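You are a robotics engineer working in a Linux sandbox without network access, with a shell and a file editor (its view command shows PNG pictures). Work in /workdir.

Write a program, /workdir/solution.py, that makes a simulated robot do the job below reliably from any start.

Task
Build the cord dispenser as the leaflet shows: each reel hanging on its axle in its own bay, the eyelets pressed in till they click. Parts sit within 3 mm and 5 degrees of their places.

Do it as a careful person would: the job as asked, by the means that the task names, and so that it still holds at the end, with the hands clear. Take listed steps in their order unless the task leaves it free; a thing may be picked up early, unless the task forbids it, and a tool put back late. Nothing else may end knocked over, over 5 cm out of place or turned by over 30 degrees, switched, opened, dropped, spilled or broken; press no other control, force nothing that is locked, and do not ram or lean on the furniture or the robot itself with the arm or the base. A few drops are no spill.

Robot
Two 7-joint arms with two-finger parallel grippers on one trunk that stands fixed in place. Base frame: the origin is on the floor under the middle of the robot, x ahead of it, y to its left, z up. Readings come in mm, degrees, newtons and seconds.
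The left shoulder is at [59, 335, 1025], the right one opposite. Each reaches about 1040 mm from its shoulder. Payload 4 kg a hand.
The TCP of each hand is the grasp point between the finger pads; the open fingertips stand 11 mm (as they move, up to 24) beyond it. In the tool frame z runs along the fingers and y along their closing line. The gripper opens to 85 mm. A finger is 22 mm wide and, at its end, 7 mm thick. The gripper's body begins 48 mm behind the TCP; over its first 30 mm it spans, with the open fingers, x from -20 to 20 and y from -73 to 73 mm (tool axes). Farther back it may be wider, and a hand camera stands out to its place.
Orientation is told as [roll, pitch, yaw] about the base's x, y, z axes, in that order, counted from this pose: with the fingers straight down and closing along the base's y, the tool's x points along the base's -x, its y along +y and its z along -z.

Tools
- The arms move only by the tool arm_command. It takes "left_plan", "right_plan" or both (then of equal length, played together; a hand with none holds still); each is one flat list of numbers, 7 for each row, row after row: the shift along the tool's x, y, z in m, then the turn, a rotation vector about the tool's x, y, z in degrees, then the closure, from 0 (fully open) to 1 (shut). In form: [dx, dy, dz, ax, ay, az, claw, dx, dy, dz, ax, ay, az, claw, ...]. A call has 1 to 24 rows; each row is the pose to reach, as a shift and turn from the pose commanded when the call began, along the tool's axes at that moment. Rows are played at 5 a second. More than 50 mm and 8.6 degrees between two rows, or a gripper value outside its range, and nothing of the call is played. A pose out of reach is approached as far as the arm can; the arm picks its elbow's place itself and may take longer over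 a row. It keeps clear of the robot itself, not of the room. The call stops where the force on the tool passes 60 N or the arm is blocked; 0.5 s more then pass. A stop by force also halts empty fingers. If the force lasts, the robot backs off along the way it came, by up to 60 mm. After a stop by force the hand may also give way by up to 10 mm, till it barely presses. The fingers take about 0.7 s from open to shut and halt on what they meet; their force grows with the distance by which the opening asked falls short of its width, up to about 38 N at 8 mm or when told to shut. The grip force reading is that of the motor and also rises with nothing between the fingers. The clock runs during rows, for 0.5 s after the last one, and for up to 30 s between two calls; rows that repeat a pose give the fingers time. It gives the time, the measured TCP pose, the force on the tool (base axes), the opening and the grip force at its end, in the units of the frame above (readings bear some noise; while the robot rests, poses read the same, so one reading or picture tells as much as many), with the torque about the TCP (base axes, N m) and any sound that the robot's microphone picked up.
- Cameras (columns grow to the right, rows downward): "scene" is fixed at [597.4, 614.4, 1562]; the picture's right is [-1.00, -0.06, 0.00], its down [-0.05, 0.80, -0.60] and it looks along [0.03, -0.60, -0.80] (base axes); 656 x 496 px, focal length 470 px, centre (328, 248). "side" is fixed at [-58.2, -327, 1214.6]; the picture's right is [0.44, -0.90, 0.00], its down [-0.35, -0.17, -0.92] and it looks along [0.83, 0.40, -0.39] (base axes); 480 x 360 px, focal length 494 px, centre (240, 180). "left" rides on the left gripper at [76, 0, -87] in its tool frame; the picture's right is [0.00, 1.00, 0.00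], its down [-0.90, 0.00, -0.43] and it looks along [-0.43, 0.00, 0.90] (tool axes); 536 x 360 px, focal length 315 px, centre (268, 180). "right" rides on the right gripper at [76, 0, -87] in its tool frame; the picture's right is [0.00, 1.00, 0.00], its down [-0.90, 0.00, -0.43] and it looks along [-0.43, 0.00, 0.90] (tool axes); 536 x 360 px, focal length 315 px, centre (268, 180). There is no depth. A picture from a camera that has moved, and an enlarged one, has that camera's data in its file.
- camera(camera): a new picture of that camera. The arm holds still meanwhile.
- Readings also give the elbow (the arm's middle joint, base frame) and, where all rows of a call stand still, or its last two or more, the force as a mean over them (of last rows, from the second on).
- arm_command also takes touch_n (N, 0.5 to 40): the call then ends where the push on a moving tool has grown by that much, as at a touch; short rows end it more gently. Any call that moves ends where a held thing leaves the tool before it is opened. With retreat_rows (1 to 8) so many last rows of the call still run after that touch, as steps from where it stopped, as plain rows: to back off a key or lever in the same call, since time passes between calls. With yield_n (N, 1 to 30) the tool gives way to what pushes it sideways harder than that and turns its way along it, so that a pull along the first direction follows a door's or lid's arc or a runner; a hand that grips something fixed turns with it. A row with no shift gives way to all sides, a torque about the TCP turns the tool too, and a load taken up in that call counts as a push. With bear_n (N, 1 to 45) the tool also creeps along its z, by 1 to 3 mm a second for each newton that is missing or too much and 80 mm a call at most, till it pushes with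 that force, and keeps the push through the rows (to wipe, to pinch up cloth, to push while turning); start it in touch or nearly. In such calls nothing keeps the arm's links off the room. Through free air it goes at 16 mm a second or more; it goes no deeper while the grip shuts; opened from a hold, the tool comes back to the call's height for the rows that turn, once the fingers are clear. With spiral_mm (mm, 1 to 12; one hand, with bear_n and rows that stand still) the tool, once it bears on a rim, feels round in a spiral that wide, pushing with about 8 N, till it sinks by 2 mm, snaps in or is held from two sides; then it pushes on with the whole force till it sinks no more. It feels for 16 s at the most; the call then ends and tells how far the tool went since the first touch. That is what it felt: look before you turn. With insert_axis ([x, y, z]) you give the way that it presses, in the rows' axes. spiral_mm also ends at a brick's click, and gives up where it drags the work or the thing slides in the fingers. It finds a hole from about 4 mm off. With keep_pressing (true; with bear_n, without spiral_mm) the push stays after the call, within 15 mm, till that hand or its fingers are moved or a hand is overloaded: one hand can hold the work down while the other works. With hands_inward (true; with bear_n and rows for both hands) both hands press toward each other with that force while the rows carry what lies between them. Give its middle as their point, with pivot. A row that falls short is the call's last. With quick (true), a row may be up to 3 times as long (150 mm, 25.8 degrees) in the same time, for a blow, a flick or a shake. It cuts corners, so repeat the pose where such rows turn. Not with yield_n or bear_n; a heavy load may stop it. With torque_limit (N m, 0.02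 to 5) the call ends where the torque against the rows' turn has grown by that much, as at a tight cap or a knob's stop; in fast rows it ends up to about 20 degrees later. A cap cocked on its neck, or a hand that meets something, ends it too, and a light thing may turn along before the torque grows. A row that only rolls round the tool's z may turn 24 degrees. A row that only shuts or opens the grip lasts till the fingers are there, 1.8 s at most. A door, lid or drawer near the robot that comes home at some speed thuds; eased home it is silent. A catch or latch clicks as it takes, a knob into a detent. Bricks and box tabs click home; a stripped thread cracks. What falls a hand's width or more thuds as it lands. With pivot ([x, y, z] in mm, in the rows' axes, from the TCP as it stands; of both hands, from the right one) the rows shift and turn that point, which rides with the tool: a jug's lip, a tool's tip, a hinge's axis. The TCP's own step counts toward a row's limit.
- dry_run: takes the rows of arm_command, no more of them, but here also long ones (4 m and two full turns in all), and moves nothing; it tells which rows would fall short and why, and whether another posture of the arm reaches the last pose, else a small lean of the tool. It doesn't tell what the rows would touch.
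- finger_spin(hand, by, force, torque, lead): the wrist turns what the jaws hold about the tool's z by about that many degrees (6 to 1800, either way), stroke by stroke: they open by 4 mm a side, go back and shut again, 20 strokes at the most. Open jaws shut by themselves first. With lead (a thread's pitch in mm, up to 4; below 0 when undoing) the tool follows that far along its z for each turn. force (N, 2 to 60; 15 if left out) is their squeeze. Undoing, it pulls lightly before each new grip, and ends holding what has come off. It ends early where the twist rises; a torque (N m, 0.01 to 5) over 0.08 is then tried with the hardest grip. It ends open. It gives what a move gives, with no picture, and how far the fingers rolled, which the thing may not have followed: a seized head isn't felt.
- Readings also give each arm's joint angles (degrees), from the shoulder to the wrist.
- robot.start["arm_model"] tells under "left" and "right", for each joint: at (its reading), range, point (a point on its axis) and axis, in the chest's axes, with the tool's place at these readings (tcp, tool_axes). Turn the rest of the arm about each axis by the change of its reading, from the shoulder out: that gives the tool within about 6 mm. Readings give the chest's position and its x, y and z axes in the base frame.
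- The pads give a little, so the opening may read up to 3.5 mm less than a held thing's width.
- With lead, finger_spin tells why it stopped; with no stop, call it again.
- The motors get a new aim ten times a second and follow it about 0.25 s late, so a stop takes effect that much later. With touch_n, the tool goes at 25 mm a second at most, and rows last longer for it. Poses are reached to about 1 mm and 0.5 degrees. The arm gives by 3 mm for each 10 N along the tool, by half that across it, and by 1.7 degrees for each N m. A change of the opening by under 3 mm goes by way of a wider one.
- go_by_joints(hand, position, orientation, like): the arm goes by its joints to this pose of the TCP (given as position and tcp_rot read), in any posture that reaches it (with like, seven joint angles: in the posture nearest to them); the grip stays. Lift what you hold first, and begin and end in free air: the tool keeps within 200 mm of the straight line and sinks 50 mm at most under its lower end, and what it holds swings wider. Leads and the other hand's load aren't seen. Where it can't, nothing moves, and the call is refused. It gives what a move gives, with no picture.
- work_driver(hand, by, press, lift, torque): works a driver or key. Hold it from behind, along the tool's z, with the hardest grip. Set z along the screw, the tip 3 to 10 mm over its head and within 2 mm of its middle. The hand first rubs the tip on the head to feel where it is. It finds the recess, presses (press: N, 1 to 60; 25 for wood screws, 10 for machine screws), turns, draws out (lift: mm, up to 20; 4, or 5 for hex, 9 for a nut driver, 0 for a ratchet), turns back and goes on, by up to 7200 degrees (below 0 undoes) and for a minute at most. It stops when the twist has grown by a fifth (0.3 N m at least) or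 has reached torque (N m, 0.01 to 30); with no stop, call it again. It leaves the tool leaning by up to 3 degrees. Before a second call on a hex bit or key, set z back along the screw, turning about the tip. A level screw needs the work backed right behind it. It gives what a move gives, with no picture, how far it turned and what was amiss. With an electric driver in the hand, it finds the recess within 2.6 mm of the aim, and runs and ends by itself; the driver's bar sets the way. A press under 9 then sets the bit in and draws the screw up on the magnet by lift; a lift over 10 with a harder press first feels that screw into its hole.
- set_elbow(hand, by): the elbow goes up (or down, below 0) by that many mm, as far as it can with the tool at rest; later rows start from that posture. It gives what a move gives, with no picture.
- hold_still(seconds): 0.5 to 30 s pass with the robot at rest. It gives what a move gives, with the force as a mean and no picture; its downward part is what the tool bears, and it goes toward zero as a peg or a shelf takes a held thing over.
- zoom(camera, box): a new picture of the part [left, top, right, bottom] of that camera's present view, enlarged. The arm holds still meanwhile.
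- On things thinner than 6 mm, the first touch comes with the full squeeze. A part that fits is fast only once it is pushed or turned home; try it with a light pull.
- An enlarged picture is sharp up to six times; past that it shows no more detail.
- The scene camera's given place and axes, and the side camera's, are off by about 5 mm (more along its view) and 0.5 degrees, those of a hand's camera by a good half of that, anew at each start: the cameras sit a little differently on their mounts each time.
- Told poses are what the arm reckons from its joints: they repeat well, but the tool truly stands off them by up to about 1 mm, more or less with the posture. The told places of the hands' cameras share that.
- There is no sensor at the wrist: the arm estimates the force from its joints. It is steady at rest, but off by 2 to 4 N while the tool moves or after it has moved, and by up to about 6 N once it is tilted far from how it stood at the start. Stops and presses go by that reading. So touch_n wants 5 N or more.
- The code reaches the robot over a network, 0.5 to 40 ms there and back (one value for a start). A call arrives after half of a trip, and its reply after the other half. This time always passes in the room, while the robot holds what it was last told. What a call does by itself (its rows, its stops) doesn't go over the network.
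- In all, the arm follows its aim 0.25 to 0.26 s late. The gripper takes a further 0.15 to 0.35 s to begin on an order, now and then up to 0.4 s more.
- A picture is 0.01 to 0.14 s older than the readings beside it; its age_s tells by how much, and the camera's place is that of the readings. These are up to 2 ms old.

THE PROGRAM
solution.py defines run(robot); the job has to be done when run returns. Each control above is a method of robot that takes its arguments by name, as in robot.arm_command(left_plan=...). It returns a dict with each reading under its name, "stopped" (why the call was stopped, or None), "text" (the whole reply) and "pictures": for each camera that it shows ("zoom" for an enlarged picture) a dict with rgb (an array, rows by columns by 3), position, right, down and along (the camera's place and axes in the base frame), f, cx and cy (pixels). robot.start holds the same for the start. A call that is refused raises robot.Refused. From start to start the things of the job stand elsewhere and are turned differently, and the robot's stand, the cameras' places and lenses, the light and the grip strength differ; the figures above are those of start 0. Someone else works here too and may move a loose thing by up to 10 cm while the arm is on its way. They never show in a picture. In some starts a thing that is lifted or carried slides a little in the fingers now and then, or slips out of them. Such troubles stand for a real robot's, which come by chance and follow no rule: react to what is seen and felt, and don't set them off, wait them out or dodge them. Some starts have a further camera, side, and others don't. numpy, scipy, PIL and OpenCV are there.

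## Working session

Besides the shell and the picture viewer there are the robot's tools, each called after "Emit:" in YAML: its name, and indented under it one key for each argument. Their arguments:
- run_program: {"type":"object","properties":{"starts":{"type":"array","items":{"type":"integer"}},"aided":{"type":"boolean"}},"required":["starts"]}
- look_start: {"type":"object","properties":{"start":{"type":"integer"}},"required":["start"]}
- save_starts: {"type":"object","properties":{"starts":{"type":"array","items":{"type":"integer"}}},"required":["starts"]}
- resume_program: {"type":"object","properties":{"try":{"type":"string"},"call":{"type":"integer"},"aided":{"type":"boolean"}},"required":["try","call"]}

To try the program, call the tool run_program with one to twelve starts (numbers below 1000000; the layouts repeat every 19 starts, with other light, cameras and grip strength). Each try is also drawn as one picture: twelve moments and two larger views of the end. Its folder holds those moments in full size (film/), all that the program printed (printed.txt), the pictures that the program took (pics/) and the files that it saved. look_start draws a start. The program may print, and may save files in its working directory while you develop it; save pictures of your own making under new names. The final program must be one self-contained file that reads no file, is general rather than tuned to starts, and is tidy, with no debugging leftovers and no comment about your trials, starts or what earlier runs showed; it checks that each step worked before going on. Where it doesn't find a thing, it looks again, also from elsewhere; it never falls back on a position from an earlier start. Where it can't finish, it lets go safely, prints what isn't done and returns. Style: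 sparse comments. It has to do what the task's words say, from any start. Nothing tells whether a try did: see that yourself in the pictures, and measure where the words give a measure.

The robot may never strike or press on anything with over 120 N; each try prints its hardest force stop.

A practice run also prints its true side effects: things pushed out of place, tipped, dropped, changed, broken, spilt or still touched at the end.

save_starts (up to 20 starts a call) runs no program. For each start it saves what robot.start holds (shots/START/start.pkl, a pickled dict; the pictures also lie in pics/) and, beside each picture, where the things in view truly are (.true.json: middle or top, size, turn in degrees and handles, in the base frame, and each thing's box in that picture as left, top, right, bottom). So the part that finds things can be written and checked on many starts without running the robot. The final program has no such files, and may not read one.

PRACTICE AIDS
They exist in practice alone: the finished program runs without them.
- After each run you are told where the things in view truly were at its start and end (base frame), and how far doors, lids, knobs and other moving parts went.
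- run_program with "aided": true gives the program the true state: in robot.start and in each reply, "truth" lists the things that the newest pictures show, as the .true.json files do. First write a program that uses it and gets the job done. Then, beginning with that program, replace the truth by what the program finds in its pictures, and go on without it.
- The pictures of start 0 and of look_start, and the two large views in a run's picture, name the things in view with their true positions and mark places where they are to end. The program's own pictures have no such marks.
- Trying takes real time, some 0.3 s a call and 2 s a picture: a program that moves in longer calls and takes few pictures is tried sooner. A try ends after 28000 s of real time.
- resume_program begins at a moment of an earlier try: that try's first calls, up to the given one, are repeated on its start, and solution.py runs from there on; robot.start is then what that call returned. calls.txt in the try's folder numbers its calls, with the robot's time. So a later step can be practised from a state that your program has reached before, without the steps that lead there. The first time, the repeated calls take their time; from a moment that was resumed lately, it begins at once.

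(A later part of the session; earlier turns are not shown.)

View /workdir/pics/events.png

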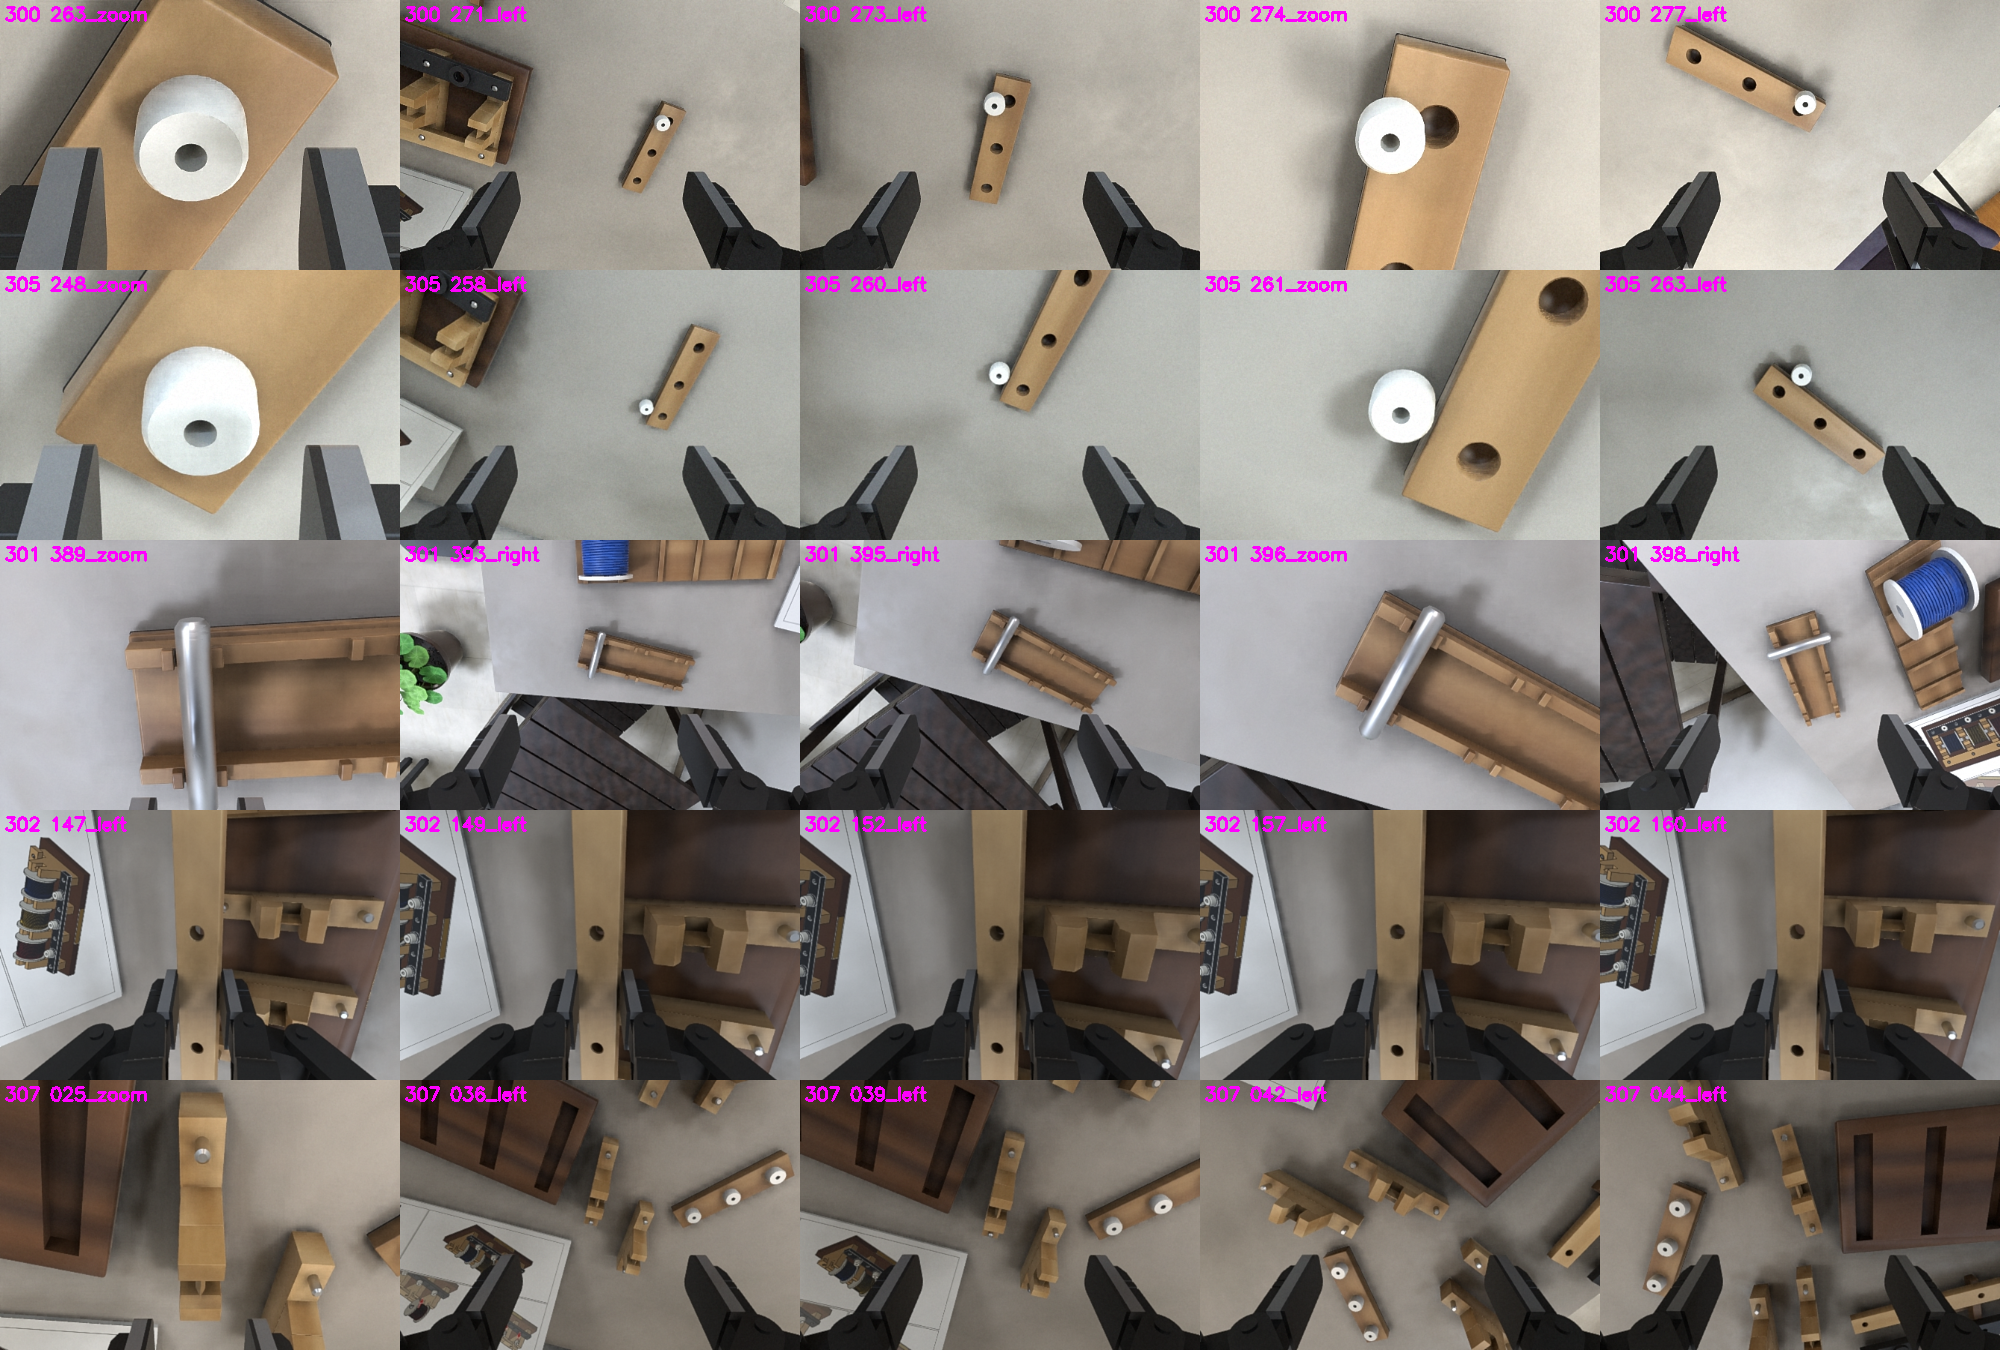

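Emit:
run_program:
  starts: [312,313,314,315,316,317,318,4071,15522,68093,240714,903155]
  aided: false

```text
start 312: the program ran to its end; ended at 588 s after 416 calls; force stops 0; side effects: none; picture: runs/024_start312/film.png
truly, at the start (base frame, mm): dispenser base middle [767.0, 32.0, 750.0], turned -65.0 degrees; side cheek middle [611.0, 225.0, 775.0], turned -94.0 degrees; side cheek middle [598.0, 294.0, 775.0], turned -92.0 degrees; side cheek middle [770.0, 221.0, 775.0], turned -92.0 degrees; side cheek middle [743.0, 291.0, 775.0], turned -91.0 degrees; steel axle middle [614.0, -268.0, 761.0], turned -177.0 degrees; red reel middle [718.0, -181.0, 776.0], turned 179.0 degrees; steel axle middle [669.0, -265.0, 761.0], turned -177.0 degrees; yellow reel middle [803.0, -182.0, 776.0], turned 179.0 degrees; steel axle middle [724.0, -262.0, 761.0], turned -177.0 degrees; blue reel middle [633.0, -179.0, 776.0], turned 179.0 degrees; guide rail middle [522.0, 58.0, 759.0], turned -89.0 degrees; tie rail middle [576.0, 59.0, 757.0], turned -89.0 degrees; cord eyelet middle [627.0, 344.0, 755.0], turned -64.0 degrees; cord eyelet middle [672.0, 365.0, 755.0], turned -64.0 degrees; cord eyelet middle [717.0, 387.0, 755.0], turned -64.0 degrees
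truly, at the end (base frame, mm): dispenser base middle [768.0, 32.0, 750.0], turned -65.0 degrees; side cheek middle [812.0, -63.0, 783.0], turned -65.0 degrees; side cheek middle [753.0, 64.0, 783.0], turned -65.0 degrees; side cheek middle [782.0, 0.0, 783.0], turned -65.0 degrees; side cheek middle [723.0, 127.0, 783.0], turned -65.0 degrees; steel axle middle [798.0, -31.0, 804.0], turned -155.0 degrees; red reel middle [738.0, 95.0, 803.0], turned -155.0 degrees; steel axle middle [767.0, 33.0, 804.0], turned 25.0 degrees; yellow reel middle [766.0, 32.0, 803.0], turned -155.0 degrees; steel axle middle [739.0, 94.0, 804.0], turned -155.0 degrees; blue reel middle [798.0, -31.0, 803.0], turned -155.0 degrees; guide rail middle [726.0, 14.0, 785.0], turned -65.0 degrees; tie rail middle [809.0, 51.0, 783.0], turned -65.0 degrees; cord eyelet middle [726.0, 14.0, 793.0], turned -82.0 degrees; cord eyelet middle [756.0, -50.0, 793.0], turned -88.0 degrees; cord eyelet middle [697.0, 77.0, 793.0], turned -84.0 degrees

start 313: the program ran to its end; ended at 640 s after 449 calls; force stops 0; side effects: none; picture: runs/024_start313/film.png
truly, at the start (base frame, mm): dispenser base middle [764.0, 49.0, 750.0], turned -86.0 degrees; side cheek middle [586.0, 200.0, 775.0], turned -101.0 degrees; side cheek middle [609.0, 271.0, 775.0], turned -101.0 degrees; side cheek middle [783.0, 225.0, 775.0], turned -85.0 degrees; side cheek middle [782.0, 290.0, 775.0], turned -91.0 degrees; steel axle middle [604.0, -270.0, 761.0], turned 180.0 degrees; red reel middle [625.0, -159.0, 776.0], turned 171.0 degrees; steel axle middle [659.0, -270.0, 761.0], turned 180.0 degrees; yellow reel middle [709.0, -171.0, 776.0], turned 171.0 degrees; steel axle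 middle [714.0, -270.0, 761.0], turned 180.0 degrees; blue reel middle [541.0, -146.0, 776.0], turned 171.0 degrees; guide rail middle [560.0, 36.0, 759.0], turned -88.0 degrees; tie rail middle [614.0, 39.0, 757.0], turned -88.0 degrees; cord eyelet middle [665.0, 336.0, 755.0], turned -81.0 degrees; cord eyelet middle [714.0, 344.0, 755.0], turned -81.0 degrees; cord eyelet middle [764.0, 351.0, 755.0], turned -81.0 degrees
truly, at the end (base frame, mm): dispenser base middle [765.0, 49.0, 750.0], turned -86.0 degrees; side cheek middle [762.0, 83.0, 783.0], turned -86.0 degrees; side cheek middle [767.0, 13.0, 783.0], turned -86.0 degrees; side cheek middle [757.0, 153.0, 783.0], turned -86.0 degrees; side cheek middle [772.0, -57.0, 783.0], turned -86.0 degrees; steel axle middle [770.0, -20.0, 804.0], turned -176.0 degrees; red reel middle [760.0, 118.0, 803.0], turned -176.0 degrees; yellow reel middle [765.0, 49.0, 803.0], turned -176.0 degrees; steel axle middle [760.0, 117.0, 804.0], turned -176.0 degrees; blue reel middle [770.0, -21.0, 803.0], turned -176.0 degrees; guide rail middle [719.0, 45.0, 785.0], turned -86.0 degrees; tie rail middle [810.0, 51.0, 783.0], turned -86.0 degrees; cord eyelet middle [719.0, 45.0, 793.0], turned -95.0 degrees; cord eyelet middle [714.0, 115.0, 793.0], turned -89.0 degrees; cord eyelet middle [724.0, -25.0, 793.0], turned -97.0 degrees; eyelet block middle [714.0, 344.0, 747.0], turned -81.0 degrees

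start 314: the program ran to its end; ended at 680 s after 459 calls; force stops 0; side effects: none; picture: runs/024_start314/film.png
truly, at the start (base frame, mm): dispenser base middle [761.0, 32.0, 750.0], turned -107.0 degrees; side cheek middle [569.0, 164.0, 775.0], turned -85.0 degrees; side cheek middle [622.0, 215.0, 775.0], turned -84.0 degrees; side cheek middle [764.0, 232.0, 775.0], turned -89.0 degrees; side cheek middle [753.0, 286.0, 775.0], turned -83.0 degrees; steel axle middle [658.0, -305.0, 761.0], turned -172.0 degrees; red reel middle [690.0, -171.0, 776.0], turned 175.0 degrees; steel axle middle [713.0, -297.0, 761.0], turned -172.0 degrees; yellow reel middle [775.0, -178.0, 776.0], turned 175.0 degrees; steel axle middle [767.0, -289.0, 761.0], turned -172.0 degrees; blue reel middle [605.0, -164.0, 776.0], turned 175.0 degrees; guide rail middle [558.0, 13.0, 759.0], turned -91.0 degrees; tie rail middle [612.0, 12.0, 757.0], turned -91.0 degrees; cord eyelet middle [583.0, 375.0, 755.0], turned -96.0 degrees; cord eyelet middle [632.0, 369.0, 755.0], turned -96.0 degrees; cord eyelet middle [682.0, 364.0, 755.0], turned -96.0 degrees
truly, at the end (base frame, mm): dispenser base middle [761.0, 32.0, 750.0], turned -107.0 degrees; side cheek middle [732.0, -69.0, 783.0], turned -106.0 degrees; side cheek middle [752.0, -2.0, 783.0], turned -106.0 degrees; side cheek middle [771.0, 65.0, 783.0], turned -106.0 degrees; side cheek middle [791.0, 132.0, 783.0], turned -106.0 degrees; steel axle middle [741.0, -36.0, 804.0], turned 163.0 degrees; red reel middle [782.0, 99.0, 803.0], turned 164.0 degrees; steel axle middle [782.0, 98.0, 804.0], turned 164.0 degrees; yellow reel middle [762.0, 31.0, 803.0], turned 164.0 degrees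; steel axle middle [762.0, 31.0, 804.0], turned 164.0 degrees; blue reel middle [741.0, -36.0, 803.0], turned 163.0 degrees; guide rail middle [718.0, 44.0, 785.0], turned -106.0 degrees; tie rail middle [805.0, 19.0, 783.0], turned -106.0 degrees; cord eyelet middle [738.0, 111.0, 793.0], turned -96.0 degrees; cord eyelet middle [718.0, 44.0, 793.0], turned -103.0 degrees; eyelet block middle [632.0, 369.0, 747.0], turned -96.0 degrees

start 315: the program ran to its end; ended at 642 s after 442 calls; force stops 0; side effects: none; picture: runs/024_start315/film.png
truly, at the start (base frame, mm): dispenser base middle [708.0, 50.0, 750.0], turned -90.0 degrees; side cheek middle [597.0, 224.0, 775.0], turned -84.0 degrees; side cheek middle [588.0, 276.0, 775.0], turned -93.0 degrees; side cheek middle [804.0, 216.0, 775.0], turned -92.0 degrees; side cheek middle [817.0, 273.0, 775.0], turned -113.0 degrees; steel axle middle [636.0, -286.0, 761.0], turned -153.0 degrees; red reel middle [725.0, -145.0, 776.0], turned -179.0 degrees; steel axle middle [686.0, -261.0, 761.0], turned -153.0 degrees; yellow reel middle [810.0, -143.0, 776.0], turned -179.0 degrees; steel axle middle [735.0, -237.0, 761.0], turned -153.0 degrees; blue reel middle [640.0, -147.0, 776.0], turned -179.0 degrees; guide rail middle [534.0, 29.0, 759.0], turned -91.0 degrees; tie rail middle [588.0, 29.0, 757.0], turned -91.0 degrees; cord eyelet middle [666.0, 362.0, 755.0], turned -74.0 degrees; cord eyelet middle [714.0, 376.0, 755.0], turned -74.0 degrees; cord eyelet middle [762.0, 390.0, 755.0], turned -74.0 degrees
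truly, at the end (base frame, mm): dispenser base middle [708.0, 50.0, 750.0], turned -90.0 degrees; side cheek middle [707.0, -55.0, 783.0], turned -90.0 degrees; side cheek middle [708.0, 15.0, 783.0], turned -90.0 degrees; side cheek middle [709.0, 155.0, 783.0], turned -90.0 degrees; side cheek middle [709.0, 85.0, 783.0], turned -90.0 degrees; steel axle middle [708.0, -19.0, 804.0], turned 179.0 degrees; red reel middle [708.0, 121.0, 803.0], turned -1.0 degrees; yellow reel middle [709.0, 51.0, 803.0], turned 179.0 degrees; blue reel middle [708.0, -19.0, 803.0], turned 179.0 degrees; guide rail middle [664.0, 51.0, 785.0], turned -91.0 degrees; tie rail middle [753.0, 50.0, 783.0], turned -90.0 degrees; cord eyelet middle [664.0, 121.0, 793.0], turned -88.0 degrees; cord eyelet middle [663.0, -19.0, 793.0], turned -110.0 degrees; cord eyelet middle [664.0, 51.0, 793.0], turned -99.0 degrees; eyelet block middle [714.0, 376.0, 747.0], turned -74.0 degrees

start 316: the program ran to its end; ended at 795 s after 484 calls; force stops 0; side effects: none; picture: runs/024_start316/film.png
truly, at the start (base frame, mm): dispenser base middle [735.0, 36.0, 750.0], turned -89.0 degrees; side cheek middle [568.0, 214.0, 775.0], turned -100.0 degrees; side cheek middle [572.0, 276.0, 775.0], turned -81.0 degrees; side cheek middle [699.0, 223.0, 775.0], turned -94.0 degrees; side cheek middle [888.0, 253.0, 775.0], turned -79.0 degrees; steel axle middle [671.0, -317.0, 761.0], turned -163.0 degrees; red reel middle [681.0, -166.0, 776.0], turned 172.0 degrees; steel axle middle [724.0, -301.0, 761.0], turned -163.0 degrees; yellow reel middle [765.0, -178.0, 776.0], turned 172.0 degrees; steel axle middle [776.0, -285.0, 761.0], turned -163.0 degrees; blue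 reel middle [597.0, -153.0, 776.0], turned 172.0 degrees; guide rail middle [527.0, 32.0, 759.0], turned -91.0 degrees; tie rail middle [581.0, 31.0, 757.0], turned -91.0 degrees; cord eyelet middle [615.0, 403.0, 755.0], turned -121.0 degrees; cord eyelet middle [658.0, 377.0, 755.0], turned -121.0 degrees; cord eyelet middle [701.0, 352.0, 755.0], turned -121.0 degrees
truly, at the end (base frame, mm): dispenser base middle [737.0, 37.0, 750.0], turned -88.0 degrees; side cheek middle [738.0, 2.0, 783.0], turned -88.0 degrees; side cheek middle [736.0, 72.0, 783.0], turned -88.0 degrees; side cheek middle [740.0, -68.0, 783.0], turned -88.0 degrees; side cheek middle [733.0, 142.0, 783.0], turned -88.0 degrees; steel axle middle [737.0, 37.0, 804.0], turned -178.0 degrees; red reel middle [735.0, 106.0, 803.0], turned 2.0 degrees; steel axle middle [735.0, 106.0, 804.0], turned -178.0 degrees; yellow reel middle [738.0, 36.0, 803.0], turned 2.0 degrees; steel axle middle [740.0, -33.0, 804.0], turned -178.0 degrees; blue reel middle [739.0, -33.0, 803.0], turned -178.0 degrees; guide rail middle [691.0, 35.0, 785.0], turned -88.0 degrees; tie rail middle [782.0, 39.0, 783.0], turned -88.0 degrees; cord eyelet middle [689.0, 105.0, 793.0], turned -140.0 degrees; cord eyelet middle [691.0, 35.0, 793.0], turned -128.0 degrees; cord eyelet middle [693.0, -35.0, 793.0], turned -155.0 degrees

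start 317: the program ran to its end; ended at 1228 s after 774 calls; force stops 0; side effects: none; picture: runs/024_start317/film.png
truly, at the start (base frame, mm): dispenser base middle [763.0, 15.0, 750.0], turned -88.0 degrees; side cheek middle [593.0, 188.0, 775.0], turned -84.0 degrees; side cheek middle [561.0, 248.0, 775.0], turned -101.0 degrees; side cheek middle [722.0, 180.0, 775.0], turned -92.0 degrees; side cheek middle [698.0, 258.0, 775.0], turned -117.0 degrees; steel axle middle [652.0, -303.0, 761.0], turned 175.0 degrees; red reel middle [669.0, -182.0, 776.0], turned 176.0 degrees; steel axle middle [707.0, -308.0, 761.0], turned 175.0 degrees; yellow reel middle [754.0, -187.0, 776.0], turned 176.0 degrees; steel axle middle [762.0, -312.0, 761.0], turned 175.0 degrees; blue reel middle [584.0, -176.0, 776.0], turned 176.0 degrees; guide rail middle [533.0, 21.0, 759.0], turned -91.0 degrees; tie rail middle [587.0, 20.0, 757.0], turned -91.0 degrees; cord eyelet middle [625.0, 337.0, 755.0], turned -89.0 degrees; cord eyelet middle [675.0, 338.0, 755.0], turned -89.0 degrees; cord eyelet middle [725.0, 339.0, 755.0], turned -89.0 degrees
truly, at the end (base frame, mm): dispenser base middle [768.0, 15.0, 750.0], turned -89.0 degrees; side cheek middle [770.0, -90.0, 783.0], turned -89.0 degrees; side cheek middle [766.0, 50.0, 783.0], turned -89.0 degrees; side cheek middle [768.0, -20.0, 783.0], turned -89.0 degrees; side cheek middle [765.0, 120.0, 783.0], turned 91.0 degrees; red reel middle [766.0, 85.0, 803.0], turned 1.0 degrees; steel axle middle [770.0, -55.0, 804.0], turned 1.0 degrees; yellow reel middle [768.0, 15.0, 803.0], turned -179.0 degrees; blue reel middle [769.0, -55.0, 803.0], turned -179.0 degrees; guide rail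 middle [722.0, 15.0, 785.0], turned -89.0 degrees; tie rail middle [812.0, 17.0, 783.0], turned -89.0 degrees; cord eyelet middle [722.0, 15.0, 793.0], turned -106.0 degrees; cord eyelet middle [724.0, -55.0, 793.0], turned -113.0 degrees; cord eyelet middle [720.0, 85.0, 793.0], turned 161.0 degrees; eyelet block middle [675.0, 338.0, 747.0], turned -89.0 degrees; axle rest middle [708.0, -306.0, 750.0], turned -94.0 degrees

start 318: the program ran to its end; ended at 748 s after 485 calls; force stops 0; side effects: none; picture: runs/024_start318/film.png
truly, at the start (base frame, mm): dispenser base middle [748.0, 26.0, 750.0], turned -92.0 degrees; side cheek middle [579.0, 231.0, 775.0], turned -91.0 degrees; side cheek middle [580.0, 285.0, 775.0], turned -105.0 degrees; side cheek middle [762.0, 202.0, 775.0], turned -83.0 degrees; side cheek middle [719.0, 279.0, 775.0], turned -85.0 degrees; steel axle middle [544.0, -276.0, 761.0], turned 163.0 degrees; red reel middle [631.0, -155.0, 776.0], turned 178.0 degrees; steel axle middle [596.0, -292.0, 761.0], turned 163.0 degrees; yellow reel middle [716.0, -158.0, 776.0], turned 178.0 degrees; steel axle middle [649.0, -307.0, 761.0], turned 163.0 degrees; blue reel middle [546.0, -153.0, 776.0], turned 178.0 degrees; guide rail middle [553.0, 22.0, 759.0], turned -87.0 degrees; tie rail middle [607.0, 25.0, 757.0], turned -87.0 degrees; cord eyelet middle [695.0, 390.0, 755.0], turned -92.0 degrees; cord eyelet middle [745.0, 388.0, 755.0], turned -92.0 degrees; cord eyelet middle [795.0, 386.0, 755.0], turned -92.0 degrees
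truly, at the end (base frame, mm): dispenser base middle [748.0, 26.0, 750.0], turned -92.0 degrees; side cheek middle [748.0, 61.0, 783.0], turned -92.0 degrees; side cheek middle [750.0, 131.0, 783.0], turned -92.0 degrees; side cheek middle [744.0, -79.0, 783.0], turned -92.0 degrees; side cheek middle [746.0, -9.0, 783.0], turned -92.0 degrees; steel axle middle [745.0, -45.0, 804.0], turned -2.0 degrees; red reel middle [749.0, 95.0, 803.0], turned 179.0 degrees; steel axle middle [748.0, 26.0, 804.0], turned 178.0 degrees; yellow reel middle [748.0, 26.0, 803.0], turned 178.0 degrees; steel axle middle [749.0, 95.0, 804.0], turned 179.0 degrees; blue reel middle [745.0, -44.0, 803.0], turned 178.0 degrees; guide rail middle [702.0, 27.0, 785.0], turned -92.0 degrees; tie rail middle [792.0, 25.0, 783.0], turned -91.0 degrees; cord eyelet middle [700.0, -43.0, 793.0], turned -135.0 degrees; cord eyelet middle [702.0, 27.0, 793.0], turned -142.0 degrees; cord eyelet middle [703.0, 97.0, 793.0], turned -110.0 degrees

start 4071: the program ran to its end; ended at 555 s after 400 calls; force stops 0; side effects: none; picture: runs/024_start4071/film.png
truly, at the start (base frame, mm): dispenser base middle [741.0, 30.0, 750.0], turned -104.0 degrees; side cheek middle [618.0, 218.0, 775.0], turned -76.0 degrees; side cheek middle [576.0, 277.0, 775.0], turned -88.0 degrees; side cheek middle [748.0, 208.0, 775.0], turned -82.0 degrees; side cheek middle [718.0, 281.0, 775.0], turned -79.0 degrees; steel axle middle [560.0, -288.0, 761.0], turned 177.0 degrees; red reel middle [669.0, -178.0, 776.0], turned 173.0 degrees; steel axle middle [615.0, -291.0, 761.0], turned 177.0 degrees; yellow reel middle [753.0, -189.0, 776.0], turned 173.0 degrees; steel axle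 middle [669.0, -294.0, 761.0], turned 177.0 degrees; blue reel middle [584.0, -167.0, 776.0], turned 173.0 degrees; guide rail middle [557.0, 51.0, 759.0], turned -90.0 degrees; tie rail middle [611.0, 51.0, 757.0], turned -90.0 degrees; cord eyelet middle [582.0, 381.0, 755.0], turned -98.0 degrees; cord eyelet middle [632.0, 374.0, 755.0], turned -98.0 degrees; cord eyelet middle [681.0, 367.0, 755.0], turned -98.0 degrees
truly, at the end (base frame, mm): dispenser base middle [741.0, 30.0, 750.0], turned -104.0 degrees; side cheek middle [750.0, 64.0, 783.0], turned -104.0 degrees; side cheek middle [733.0, -4.0, 783.0], turned -104.0 degrees; side cheek middle [716.0, -72.0, 783.0], turned -104.0 degrees; side cheek middle [767.0, 131.0, 783.0], turned -104.0 degrees; steel axle middle [725.0, -40.0, 804.0], turned 166.0 degrees; red reel middle [758.0, 98.0, 803.0], turned 166.0 degrees; yellow reel middle [742.0, 29.0, 803.0], turned 166.0 degrees; steel axle middle [758.0, 98.0, 804.0], turned 166.0 degrees; blue reel middle [725.0, -39.0, 803.0], turned -14.0 degrees; guide rail middle [697.0, 40.0, 785.0], turned -104.0 degrees; tie rail middle [786.0, 19.0, 783.0], turned -104.0 degrees; cord eyelet middle [715.0, 108.0, 793.0], turned -106.0 degrees; cord eyelet middle [697.0, 40.0, 793.0], turned -107.0 degrees; cord eyelet middle [680.0, -28.0, 793.0], turned -119.0 degrees; eyelet block middle [632.0, 374.0, 747.0], turned -98.0 degrees

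start 15522: the program ran to its end; ended at 642 s after 453 calls; force stops 0; side effects: none; picture: runs/024_start15522/film.png
truly, at the start (base frame, mm): dispenser base middle [750.0, 25.0, 750.0], turned -102.0 degrees; side cheek middle [618.0, 210.0, 775.0], turned -87.0 degrees; side cheek middle [625.0, 262.0, 775.0], turned -93.0 degrees; side cheek middle [778.0, 217.0, 775.0], turned -88.0 degrees; side cheek middle [767.0, 264.0, 775.0], turned -85.0 degrees; steel axle middle [578.0, -302.0, 761.0], turned -175.0 degrees; red reel middle [686.0, -177.0, 776.0], turned -174.0 degrees; steel axle middle [632.0, -297.0, 761.0], turned -175.0 degrees; yellow reel middle [771.0, -168.0, 776.0], turned -174.0 degrees; steel axle middle [687.0, -293.0, 761.0], turned -175.0 degrees; blue reel middle [602.0, -186.0, 776.0], turned -174.0 degrees; guide rail middle [558.0, 22.0, 759.0], turned -92.0 degrees; tie rail middle [612.0, 20.0, 757.0], turned -92.0 degrees; cord eyelet middle [578.0, 333.0, 755.0], turned -82.0 degrees; cord eyelet middle [628.0, 340.0, 755.0], turned -82.0 degrees; cord eyelet middle [677.0, 347.0, 755.0], turned -82.0 degrees
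truly, at the end (base frame, mm): dispenser base middle [751.0, 25.0, 750.0], turned -102.0 degrees; side cheek middle [728.0, -78.0, 783.0], turned -102.0 degrees; side cheek middle [743.0, -10.0, 783.0], turned -102.0 degrees; side cheek middle [758.0, 59.0, 783.0], turned -102.0 degrees; side cheek middle [773.0, 127.0, 783.0], turned -102.0 degrees; steel axle middle [736.0, -44.0, 804.0], turned 168.0 degrees; red reel middle [765.0, 93.0, 803.0], turned 168.0 degrees; yellow reel middle [751.0, 24.0, 803.0], turned 169.0 degrees; steel axle middle [765.0, 93.0, 804.0], turned 168.0 degrees; blue reel middle [736.0, -44.0, 803.0], turned 168.0 degrees; guide rail middle [706.0, 34.0, 785.0], turned -102.0 degrees; tie rail middle [794.0, 14.0, 783.0], turned -102.0 degrees; cord eyelet middle [721.0, 102.0, 793.0], turned -83.0 degrees; cord eyelet middle [691.0, -35.0, 793.0], turned -109.0 degrees; cord eyelet middle [706.0, 34.0, 793.0], turned -108.0 degrees; eyelet block middle [628.0, 340.0, 747.0], turned -82.0 degrees

start 68093: the program ran to its end; ended at 559 s after 402 calls; force stops 0; side effects: none; picture: runs/024_start68093/film.png
truly, at the start (base frame, mm): dispenser base middle [732.0, 32.0, 750.0], turned -88.0 degrees; side cheek middle [593.0, 228.0, 775.0], turned -90.0 degrees; side cheek middle [610.0, 285.0, 775.0], turned -93.0 degrees; side cheek middle [727.0, 192.0, 775.0], turned -87.0 degrees; side cheek middle [825.0, 279.0, 775.0], turned -120.0 degrees; steel axle middle [628.0, -291.0, 761.0], turned 171.0 degrees; red reel middle [712.0, -165.0, 776.0], turned -173.0 degrees; steel axle middle [683.0, -300.0, 761.0], turned 171.0 degrees; yellow reel middle [796.0, -155.0, 776.0], turned -173.0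 degrees; steel axle middle [737.0, -309.0, 761.0], turned 171.0 degrees; blue reel middle [628.0, -175.0, 776.0], turned -173.0 degrees; guide rail middle [568.0, 41.0, 759.0], turned -87.0 degrees; tie rail middle [622.0, 44.0, 757.0], turned -87.0 degrees; cord eyelet middle [586.0, 335.0, 755.0], turned -80.0 degrees; cord eyelet middle [635.0, 344.0, 755.0], turned -80.0 degrees; cord eyelet middle [685.0, 353.0, 755.0], turned -80.0 degrees
truly, at the end (base frame, mm): dispenser base middle [733.0, 31.0, 750.0], turned -88.0 degrees; side cheek middle [732.0, 67.0, 783.0], turned -88.0 degrees; side cheek middle [734.0, -3.0, 783.0], turned -88.0 degrees; side cheek middle [736.0, -73.0, 783.0], turned -88.0 degrees; side cheek middle [730.0, 137.0, 783.0], turned -88.0 degrees; steel axle middle [736.0, -39.0, 804.0], turned -178.0 degrees; red reel middle [730.0, 101.0, 803.0], turned -178.0 degrees; steel axle middle [734.0, 32.0, 804.0], turned -178.0 degrees; yellow reel middle [734.0, 32.0, 803.0], turned -179.0 degrees; steel axle middle [730.0, 101.0, 804.0], turned 2.0 degrees; blue reel middle [735.0, -38.0, 803.0], turned -178.0 degrees; guide rail middle [688.0, 30.0, 785.0], turned -88.0 degrees; tie rail middle [778.0, 33.0, 783.0], turned -88.0 degrees; cord eyelet middle [690.0, -40.0, 793.0], turned -97.0 degrees; cord eyelet middle [685.0, 100.0, 793.0], turned -94.0 degrees; cord eyelet middle [688.0, 30.0, 793.0], turned -89.0 degrees

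start 240714: the program ran to its end; ended at 611 s after 418 calls; force stops 0; side effects: none; picture: runs/024_start240714/film.png
truly, at the start (base frame, mm): dispenser base middle [730.0, 45.0, 750.0], turned -94.0 degrees; side cheek middle [599.0, 229.0, 775.0], turned -92.0 degrees; side cheek middle [583.0, 288.0, 775.0], turned -94.0 degrees; side cheek middle [758.0, 216.0, 775.0], turned -79.0 degrees; side cheek middle [820.0, 288.0, 775.0], turned -84.0 degrees; steel axle middle [632.0, -304.0, 761.0], turned -169.0 degrees; red reel middle [625.0, -174.0, 776.0], turned -173.0 degrees; steel axle middle [686.0, -294.0, 761.0], turned -169.0 degrees; yellow reel middle [710.0, -163.0, 776.0], turned -173.0 degrees; steel axle middle [740.0, -283.0, 761.0], turned -169.0 degrees; blue reel middle [541.0, -184.0, 776.0], turned -173.0 degrees; guide rail middle [532.0, 53.0, 759.0], turned -83.0 degrees; tie rail middle [586.0, 60.0, 757.0], turned -83.0 degrees; cord eyelet middle [670.0, 399.0, 755.0], turned -124.0 degrees; cord eyelet middle [712.0, 371.0, 755.0], turned -124.0 degrees; cord eyelet middle [753.0, 343.0, 755.0], turned -124.0 degrees
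truly, at the end (base frame, mm): dispenser base middle [730.0, 45.0, 750.0], turned -94.0 degrees; side cheek middle [732.0, 80.0, 783.0], turned -94.0 degrees; side cheek middle [727.0, 10.0, 783.0], turned -94.0 degrees; side cheek middle [722.0, -60.0, 783.0], turned -94.0 degrees; side cheek middle [738.0, 150.0, 783.0], turned -94.0 degrees; steel axle middle [724.0, -24.0, 804.0], turned 176.0 degrees; red reel middle [735.0, 116.0, 803.0], turned 176.0 degrees; steel axle middle [729.0, 45.0, 804.0], turned 176.0 degrees; yellow reel middle [729.0, 46.0, 803.0], turned 176.0 degrees; steel axle middle [735.0, 116.0, 804.0], turned 176.0 degrees; blue reel middle [725.0, -24.0, 803.0], turned -4.0 degrees; guide rail middle [684.0, 49.0, 785.0], turned -94.0 degrees; tie rail middle [774.0, 42.0, 783.0], turned -94.0 degrees; cord eyelet middle [684.0, 49.0, 793.0], turned -144.0 degrees; cord eyelet middle [690.0, 118.0, 793.0], turned -145.0 degrees; cord eyelet middle [679.0, -21.0, 793.0], turned -164.0 degrees

start 903155: the program ran to its end; ended at 603 s after 426 calls; force stops 0; side effects: none; picture: runs/024_start903155/film.png
truly, at the start (base frame, mm): dispenser base middle [764.0, 49.0, 750.0], turned -86.0 degrees; side cheek middle [586.0, 200.0, 775.0], turned -101.0 degrees; side cheek middle [609.0, 271.0, 775.0], turned -101.0 degrees; side cheek middle [783.0, 225.0, 775.0], turned -85.0 degrees; side cheek middle [782.0, 290.0, 775.0], turned -91.0 degrees; steel axle middle [604.0, -270.0, 761.0], turned 180.0 degrees; red reel middle [625.0, -159.0, 776.0], turned 171.0 degrees; steel axle middle [659.0, -270.0, 761.0], turned 180.0 degrees; yellow reel middle [709.0, -171.0, 776.0], turned 171.0 degrees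; steel axle middle [714.0, -270.0, 761.0], turned 180.0 degrees; blue reel middle [541.0, -146.0, 776.0], turned 171.0 degrees; guide rail middle [560.0, 36.0, 759.0], turned -88.0 degrees; tie rail middle [614.0, 39.0, 757.0], turned -88.0 degrees; cord eyelet middle [665.0, 336.0, 755.0], turned -81.0 degrees; cord eyelet middle [714.0, 344.0, 755.0], turned -81.0 degrees; cord eyelet middle [764.0, 351.0, 755.0], turned -81.0 degrees
truly, at the end (base frame, mm): dispenser base middle [765.0, 49.0, 750.0], turned -86.0 degrees; side cheek middle [762.0, 84.0, 783.0], turned -86.0 degrees; side cheek middle [767.0, 14.0, 783.0], turned -86.0 degrees; side cheek middle [757.0, 153.0, 783.0], turned -86.0 degrees; side cheek middle [772.0, -56.0, 783.0], turned -86.0 degrees; steel axle middle [770.0, -21.0, 804.0], turned -176.0 degrees; red reel middle [760.0, 118.0, 803.0], turned -175.0 degrees; yellow reel middle [765.0, 48.0, 803.0], turned -176.0 degrees; steel axle middle [760.0, 118.0, 804.0], turned -176.0 degrees; blue reel middle [770.0, -21.0, 803.0], turned -176.0 degrees; guide rail middle [720.0, 45.0, 785.0], turned -86.0 degrees; tie rail middle [810.0, 52.0, 783.0], turned -86.0 degrees; cord eyelet middle [725.0, -25.0, 793.0], turned -76.0 degrees; cord eyelet middle [714.0, 115.0, 793.0], turned -91.0 degrees; cord eyelet middle [720.0, 45.0, 793.0], turned -123.0 degrees; eyelet block middle [714.0, 344.0, 747.0], turned -81.0 degrees
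```

```bash
cd /workdir && for d in runs/024_*; do echo $d $(cat $d/printed.txt); awk '{c=substr($4,1,1); if(c=="a")c="."; printf "%s", c} END{print ""}' $d/calls.txt; done; grep -n -A14 'def cheek_shape' src/20_shapes.py; python3 - <<'E'
import glob,cv2,numpy as np
ims=[]
for d in sorted(glob.glob('/workdir/runs/024_*')):
    f=sorted(glob.glob(d+'/pics/*.png'))[-1]; im=cv2.imread(f); im=cv2.resize(im,(536,360))[:230]; cv2.putText(im,d.split('start')[-1],(4,20),0,.7,(255,0,255),2); ims.append(im)
cv2.imwrite('/workdir/pics/last12b.png',np.vstack([np.hstack(ims[i:i+3]) for i in range(0,12,3)]))
E
```

```text
runs/024_start15522
zzzz..c.c.c.c..c.c..c.cz.cz.cz...z.....c.c.c......c.....z.......c.c.c......c....z.....c.c.c.......c....z.......c.c.c......c....c.........c.c.............c........c.........c.c.c......c...c...c.......c.c.c......c....z.........cz.cz.cz........z.......cz.cz.cz........z.......cz.cz.cz.........z......zc...c.c.c.c.......z..............c.c.c....c....z......zc.....c.c.c.c......z..............c.c.c....c...z......zc.....c.c.c.c......z..............c.c.c....c.
runs/024_start240714
zzzz..c.c.c.c..c.c.c.c.c.c...z.....c.c.c......c....z.....c.c.c......c....z.....c.c.c......c....z........c.c.c......c....c.......c.c.c......c...c...c.......c.c.c......c....z.......cz.cz.cz.........z.........cz.cz.cz........z.......cz.cz.cz.........z......zc.....c.c.c.c.......z..................c.c.c....c....z......zc.....c.c.c.c......z..............c.c.c....c...z......zc.....c.c.c.c......z................c.c.c....c.
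runs/024_start312
zzzz..c.c.c.c..c.c....z.....c.c.c......c.....z.....c.c.c.......c....z.......c.c.c.......c....z.......c.c.c......c....c.........c.c.c......c...c...c...........c.c.c......c....z.......cz.cz.cz.........z.......cz.cz.cz........z.......cz.cz.cz.........z......zc.....c.c.c.c......z..................c.c.c....c...z......zc....c.c.c.c......z..............c.c.c....c...z......zc.....c.c.c.c......z................c.c.c....c.
runs/024_start313
zzzz..c.c.c.c..c.c..c.cz.cz.cz.c.cz.cz..cz....z.......c.c.c......c....z.......c.c.c.......c....z.....c.c.c.......c....z.....c.c.c......c....c.......c.c.c......c...c...c.......c.c.c......c....z.......cz.cz.cz.........z.......cz.cz.cz........z.......cz.cz.cz........cz.cz...z......zc.....c.c.c.c.......z................c.c.c....c...cz.cz...z......zc.....c.c.c.c......z................c.c.c....c...z......zc....c.c.c.c......z................c.c.c....c.
runs/024_start314
zzzz..c.c.c.c..c.c..c.cz.cz.cz....z.z.....c.c.c......c.....z.......c.c.c......c....z.......c.c.c.......c.....z.......c.c.c......c....c.........c......c........c.........c.c.c......c...c...c.......c.c.c......c....z.......cz.cz.cz.........z.......cz.cz.cz.........z.......cz.cz.cz.........z......zc.....c.c.c.c.......z..............c.c.c....c...cz.cz...z......zc....c.c.c.c......z................c.c.c....c...z......zc....c.c.c.c......z..............c.c.c....c.
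runs/024_start315
zzzz...c.c.c.c..c.c..c.cz.cz.cz.cz.cz.cz....z.....c.c.c......c.....z.......c.c.c......c...z.........c.c.c.c....z.....c.c.c......c.....z........c.c.c......c....c.......c.c.c......c...c.......c.c.c......c....z.......cz.cz.cz.........z.........cz.cz.cz........z.......cz.cz.cz.........z......zc.....c.c.c.c......z............c.c.c....c...z......zc.....c.c.c.c......z...............c.c.c....c...z......zc...c.c.c.c......z..............c.c.c....c.
runs/024_start316
zzzz..c.c.c.c..c.c...z.....c.c.c......c....z.....c.c.c......c....z.......c.c.c......c....z........c.c.c......c....c........c.c.c.c...z.....c.c.c.c....z.......c.c.c..c....c......c..........c.......c.c.c......c...c...c.......c.c.c......c....z.......cz.cz.cz.........z.......cz.cz.cz........z.......cz.cz.cz.........z........zc.....c.c.c.c......z................c.c.c....c...z........zc.....c.c.c.c......z..............c.c.c....c...z......zc.....c.c.c.c......z................c.c.c....c.
runs/024_start317
zzzz..c.c.c.c..c.c..c.cz.cz.cz....z.....c.c.c......c....z.......c.c.c......c.....z.......c.c.c......c.....z.........c.c.c.......c....c.........c.c.c......c...c...c.......c.c.c......c....z.........cz.cz.cz.........z.........c.cz.cz.cz....z.......cz.cz.cz.......z......z......c.cz.cz..cz...z..........c.cz.cz.cz...z.....c.cz.cz.cz...z.....c.cz.cz.cz....z.....c.cz.cz.cz....z.......c.cz.cz.cz...z.....c.cz.cz..cz...z.......c.cz.cz..cz....z......z........c.cz.cz.cz...z.............cz.cz.cz....z......z............z......zc.....c.c.c.c....z.........c.c.cz.cz..cz...z.......z......cz.cz...z...c.cz.cz..cz...z......zc...c.c.c.c......z................c.c.c....c..cz.cz...z......zc...c.c.c.c......z..............c.c.c....c....z.......zc.....c.c.c.c......z................c.c.c....c.
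runs/024_start318
zzzz..c.c.c.c..c.c...z.....c.c.c......c....z.......c.c.c......c....z.......c.c.c......c....z.......c.c.c......c....c.......c.c.............c......c.......c.c.c......c....c........c.c.c.c...c......c.........c.c.c.c...c.......c.c.c......c....z.......cz.cz.cz.........z.......cz.cz.cz.........z.......cz.cz.cz..........z........zc.....c.c.c.c.......z................c.c.c....c....z......zc.....c.c.c.c......z............c.c.c....c...z......zc.....c.c.c.c......z................c.c.c....c.
runs/024_start4071
zzzz..c.c.c.c..c.c...z.....c.c.c......c....z.....c.c.c.......c....z.....c.c.c......c....z.......c.c.c......c....c.......c.c.c......c....c.......c.c.c......c....z.......cz.cz.cz.........z.........cz.cz.cz.........z.......cz.cz.cz.........z......zc.....c.c.c.c.......z..............c.c.c....c....z......zc...c.c.c.c......z................c.c.c....c...z......zc...c.c.c.c......z..............c.c.c....c.
runs/024_start68093
zzzz..c.c.c.c..c.c...z.....c.c.c......c...z.....c.c.c.......c....z.......c.c.c.......c.....z........c.c.c......c....c.......c.c.c......c...c...c.......c.c.c......c....z.........cz.cz.cz.........z.......cz.cz.cz........z.......cz.cz.cz..........z......zc....c.c.c.c......z............c.c.c....c...z......zc...c.c.c.c......z..............c.c.c....c...z......zc...c.c.c.c......z................c.c.c....c.
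runs/024_start903155
zzzz..c.c.c.c..c.c..c.cz.cz.cz....z.......c.c.c......c...z.......c.c.c......c....z.....c.c.c......c....z.....c.c.c......c....c.......c.c.c......c....c.......c.c.c......c....z.........cz.cz.cz........z.......cz.cz.cz.........z.......cz.cz.cz..........z......zc...c.c.c.c.......z..................c.c.c....c...cz.cz...z......zc.....c.c.c.c......z................c.c.c....c...z......zc...c.c.c.c......z................c.c.c....c.
117:def cheek_shape():
118-    shape = Shape(4)
119-    half = [(55, 1.5), (55, 30), (25.9, 30), (17, 70), (9, 70), (5.6, 66), (5.6, 52)]
120-    profile = half + [(-x, z) for x, z in half[::-1]]
121-    for y in (-9, 9):
122-        shape.outline([(x, y, z) for x, z in profile])
123-    for x, z in profile:
124-        shape.line((x, -9, z), (x, 9, z))
125-    shape.box((-55, 55), (-9, 9), (1.5, 30))
126-    shape.box((-6, 6), (-1.5, 1.5), (50, 64))
127-    shape.solid([(e * x, y, z) for x, z in ((26.1, 29), (21, 52)) for e in (-1, 1) for y in (-9, 9)])
128-    for e in (-1, 1):
129-        shape.solid([(e * x, y, z) for x, z in [(21.2, 51), (5.6, 51)] + half[3:] for y in (-9, 9)])
130-        shape.drum((e * PIN_X, 0, 35), Z, 2.95, 10, rims=())
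131-    return shape
```

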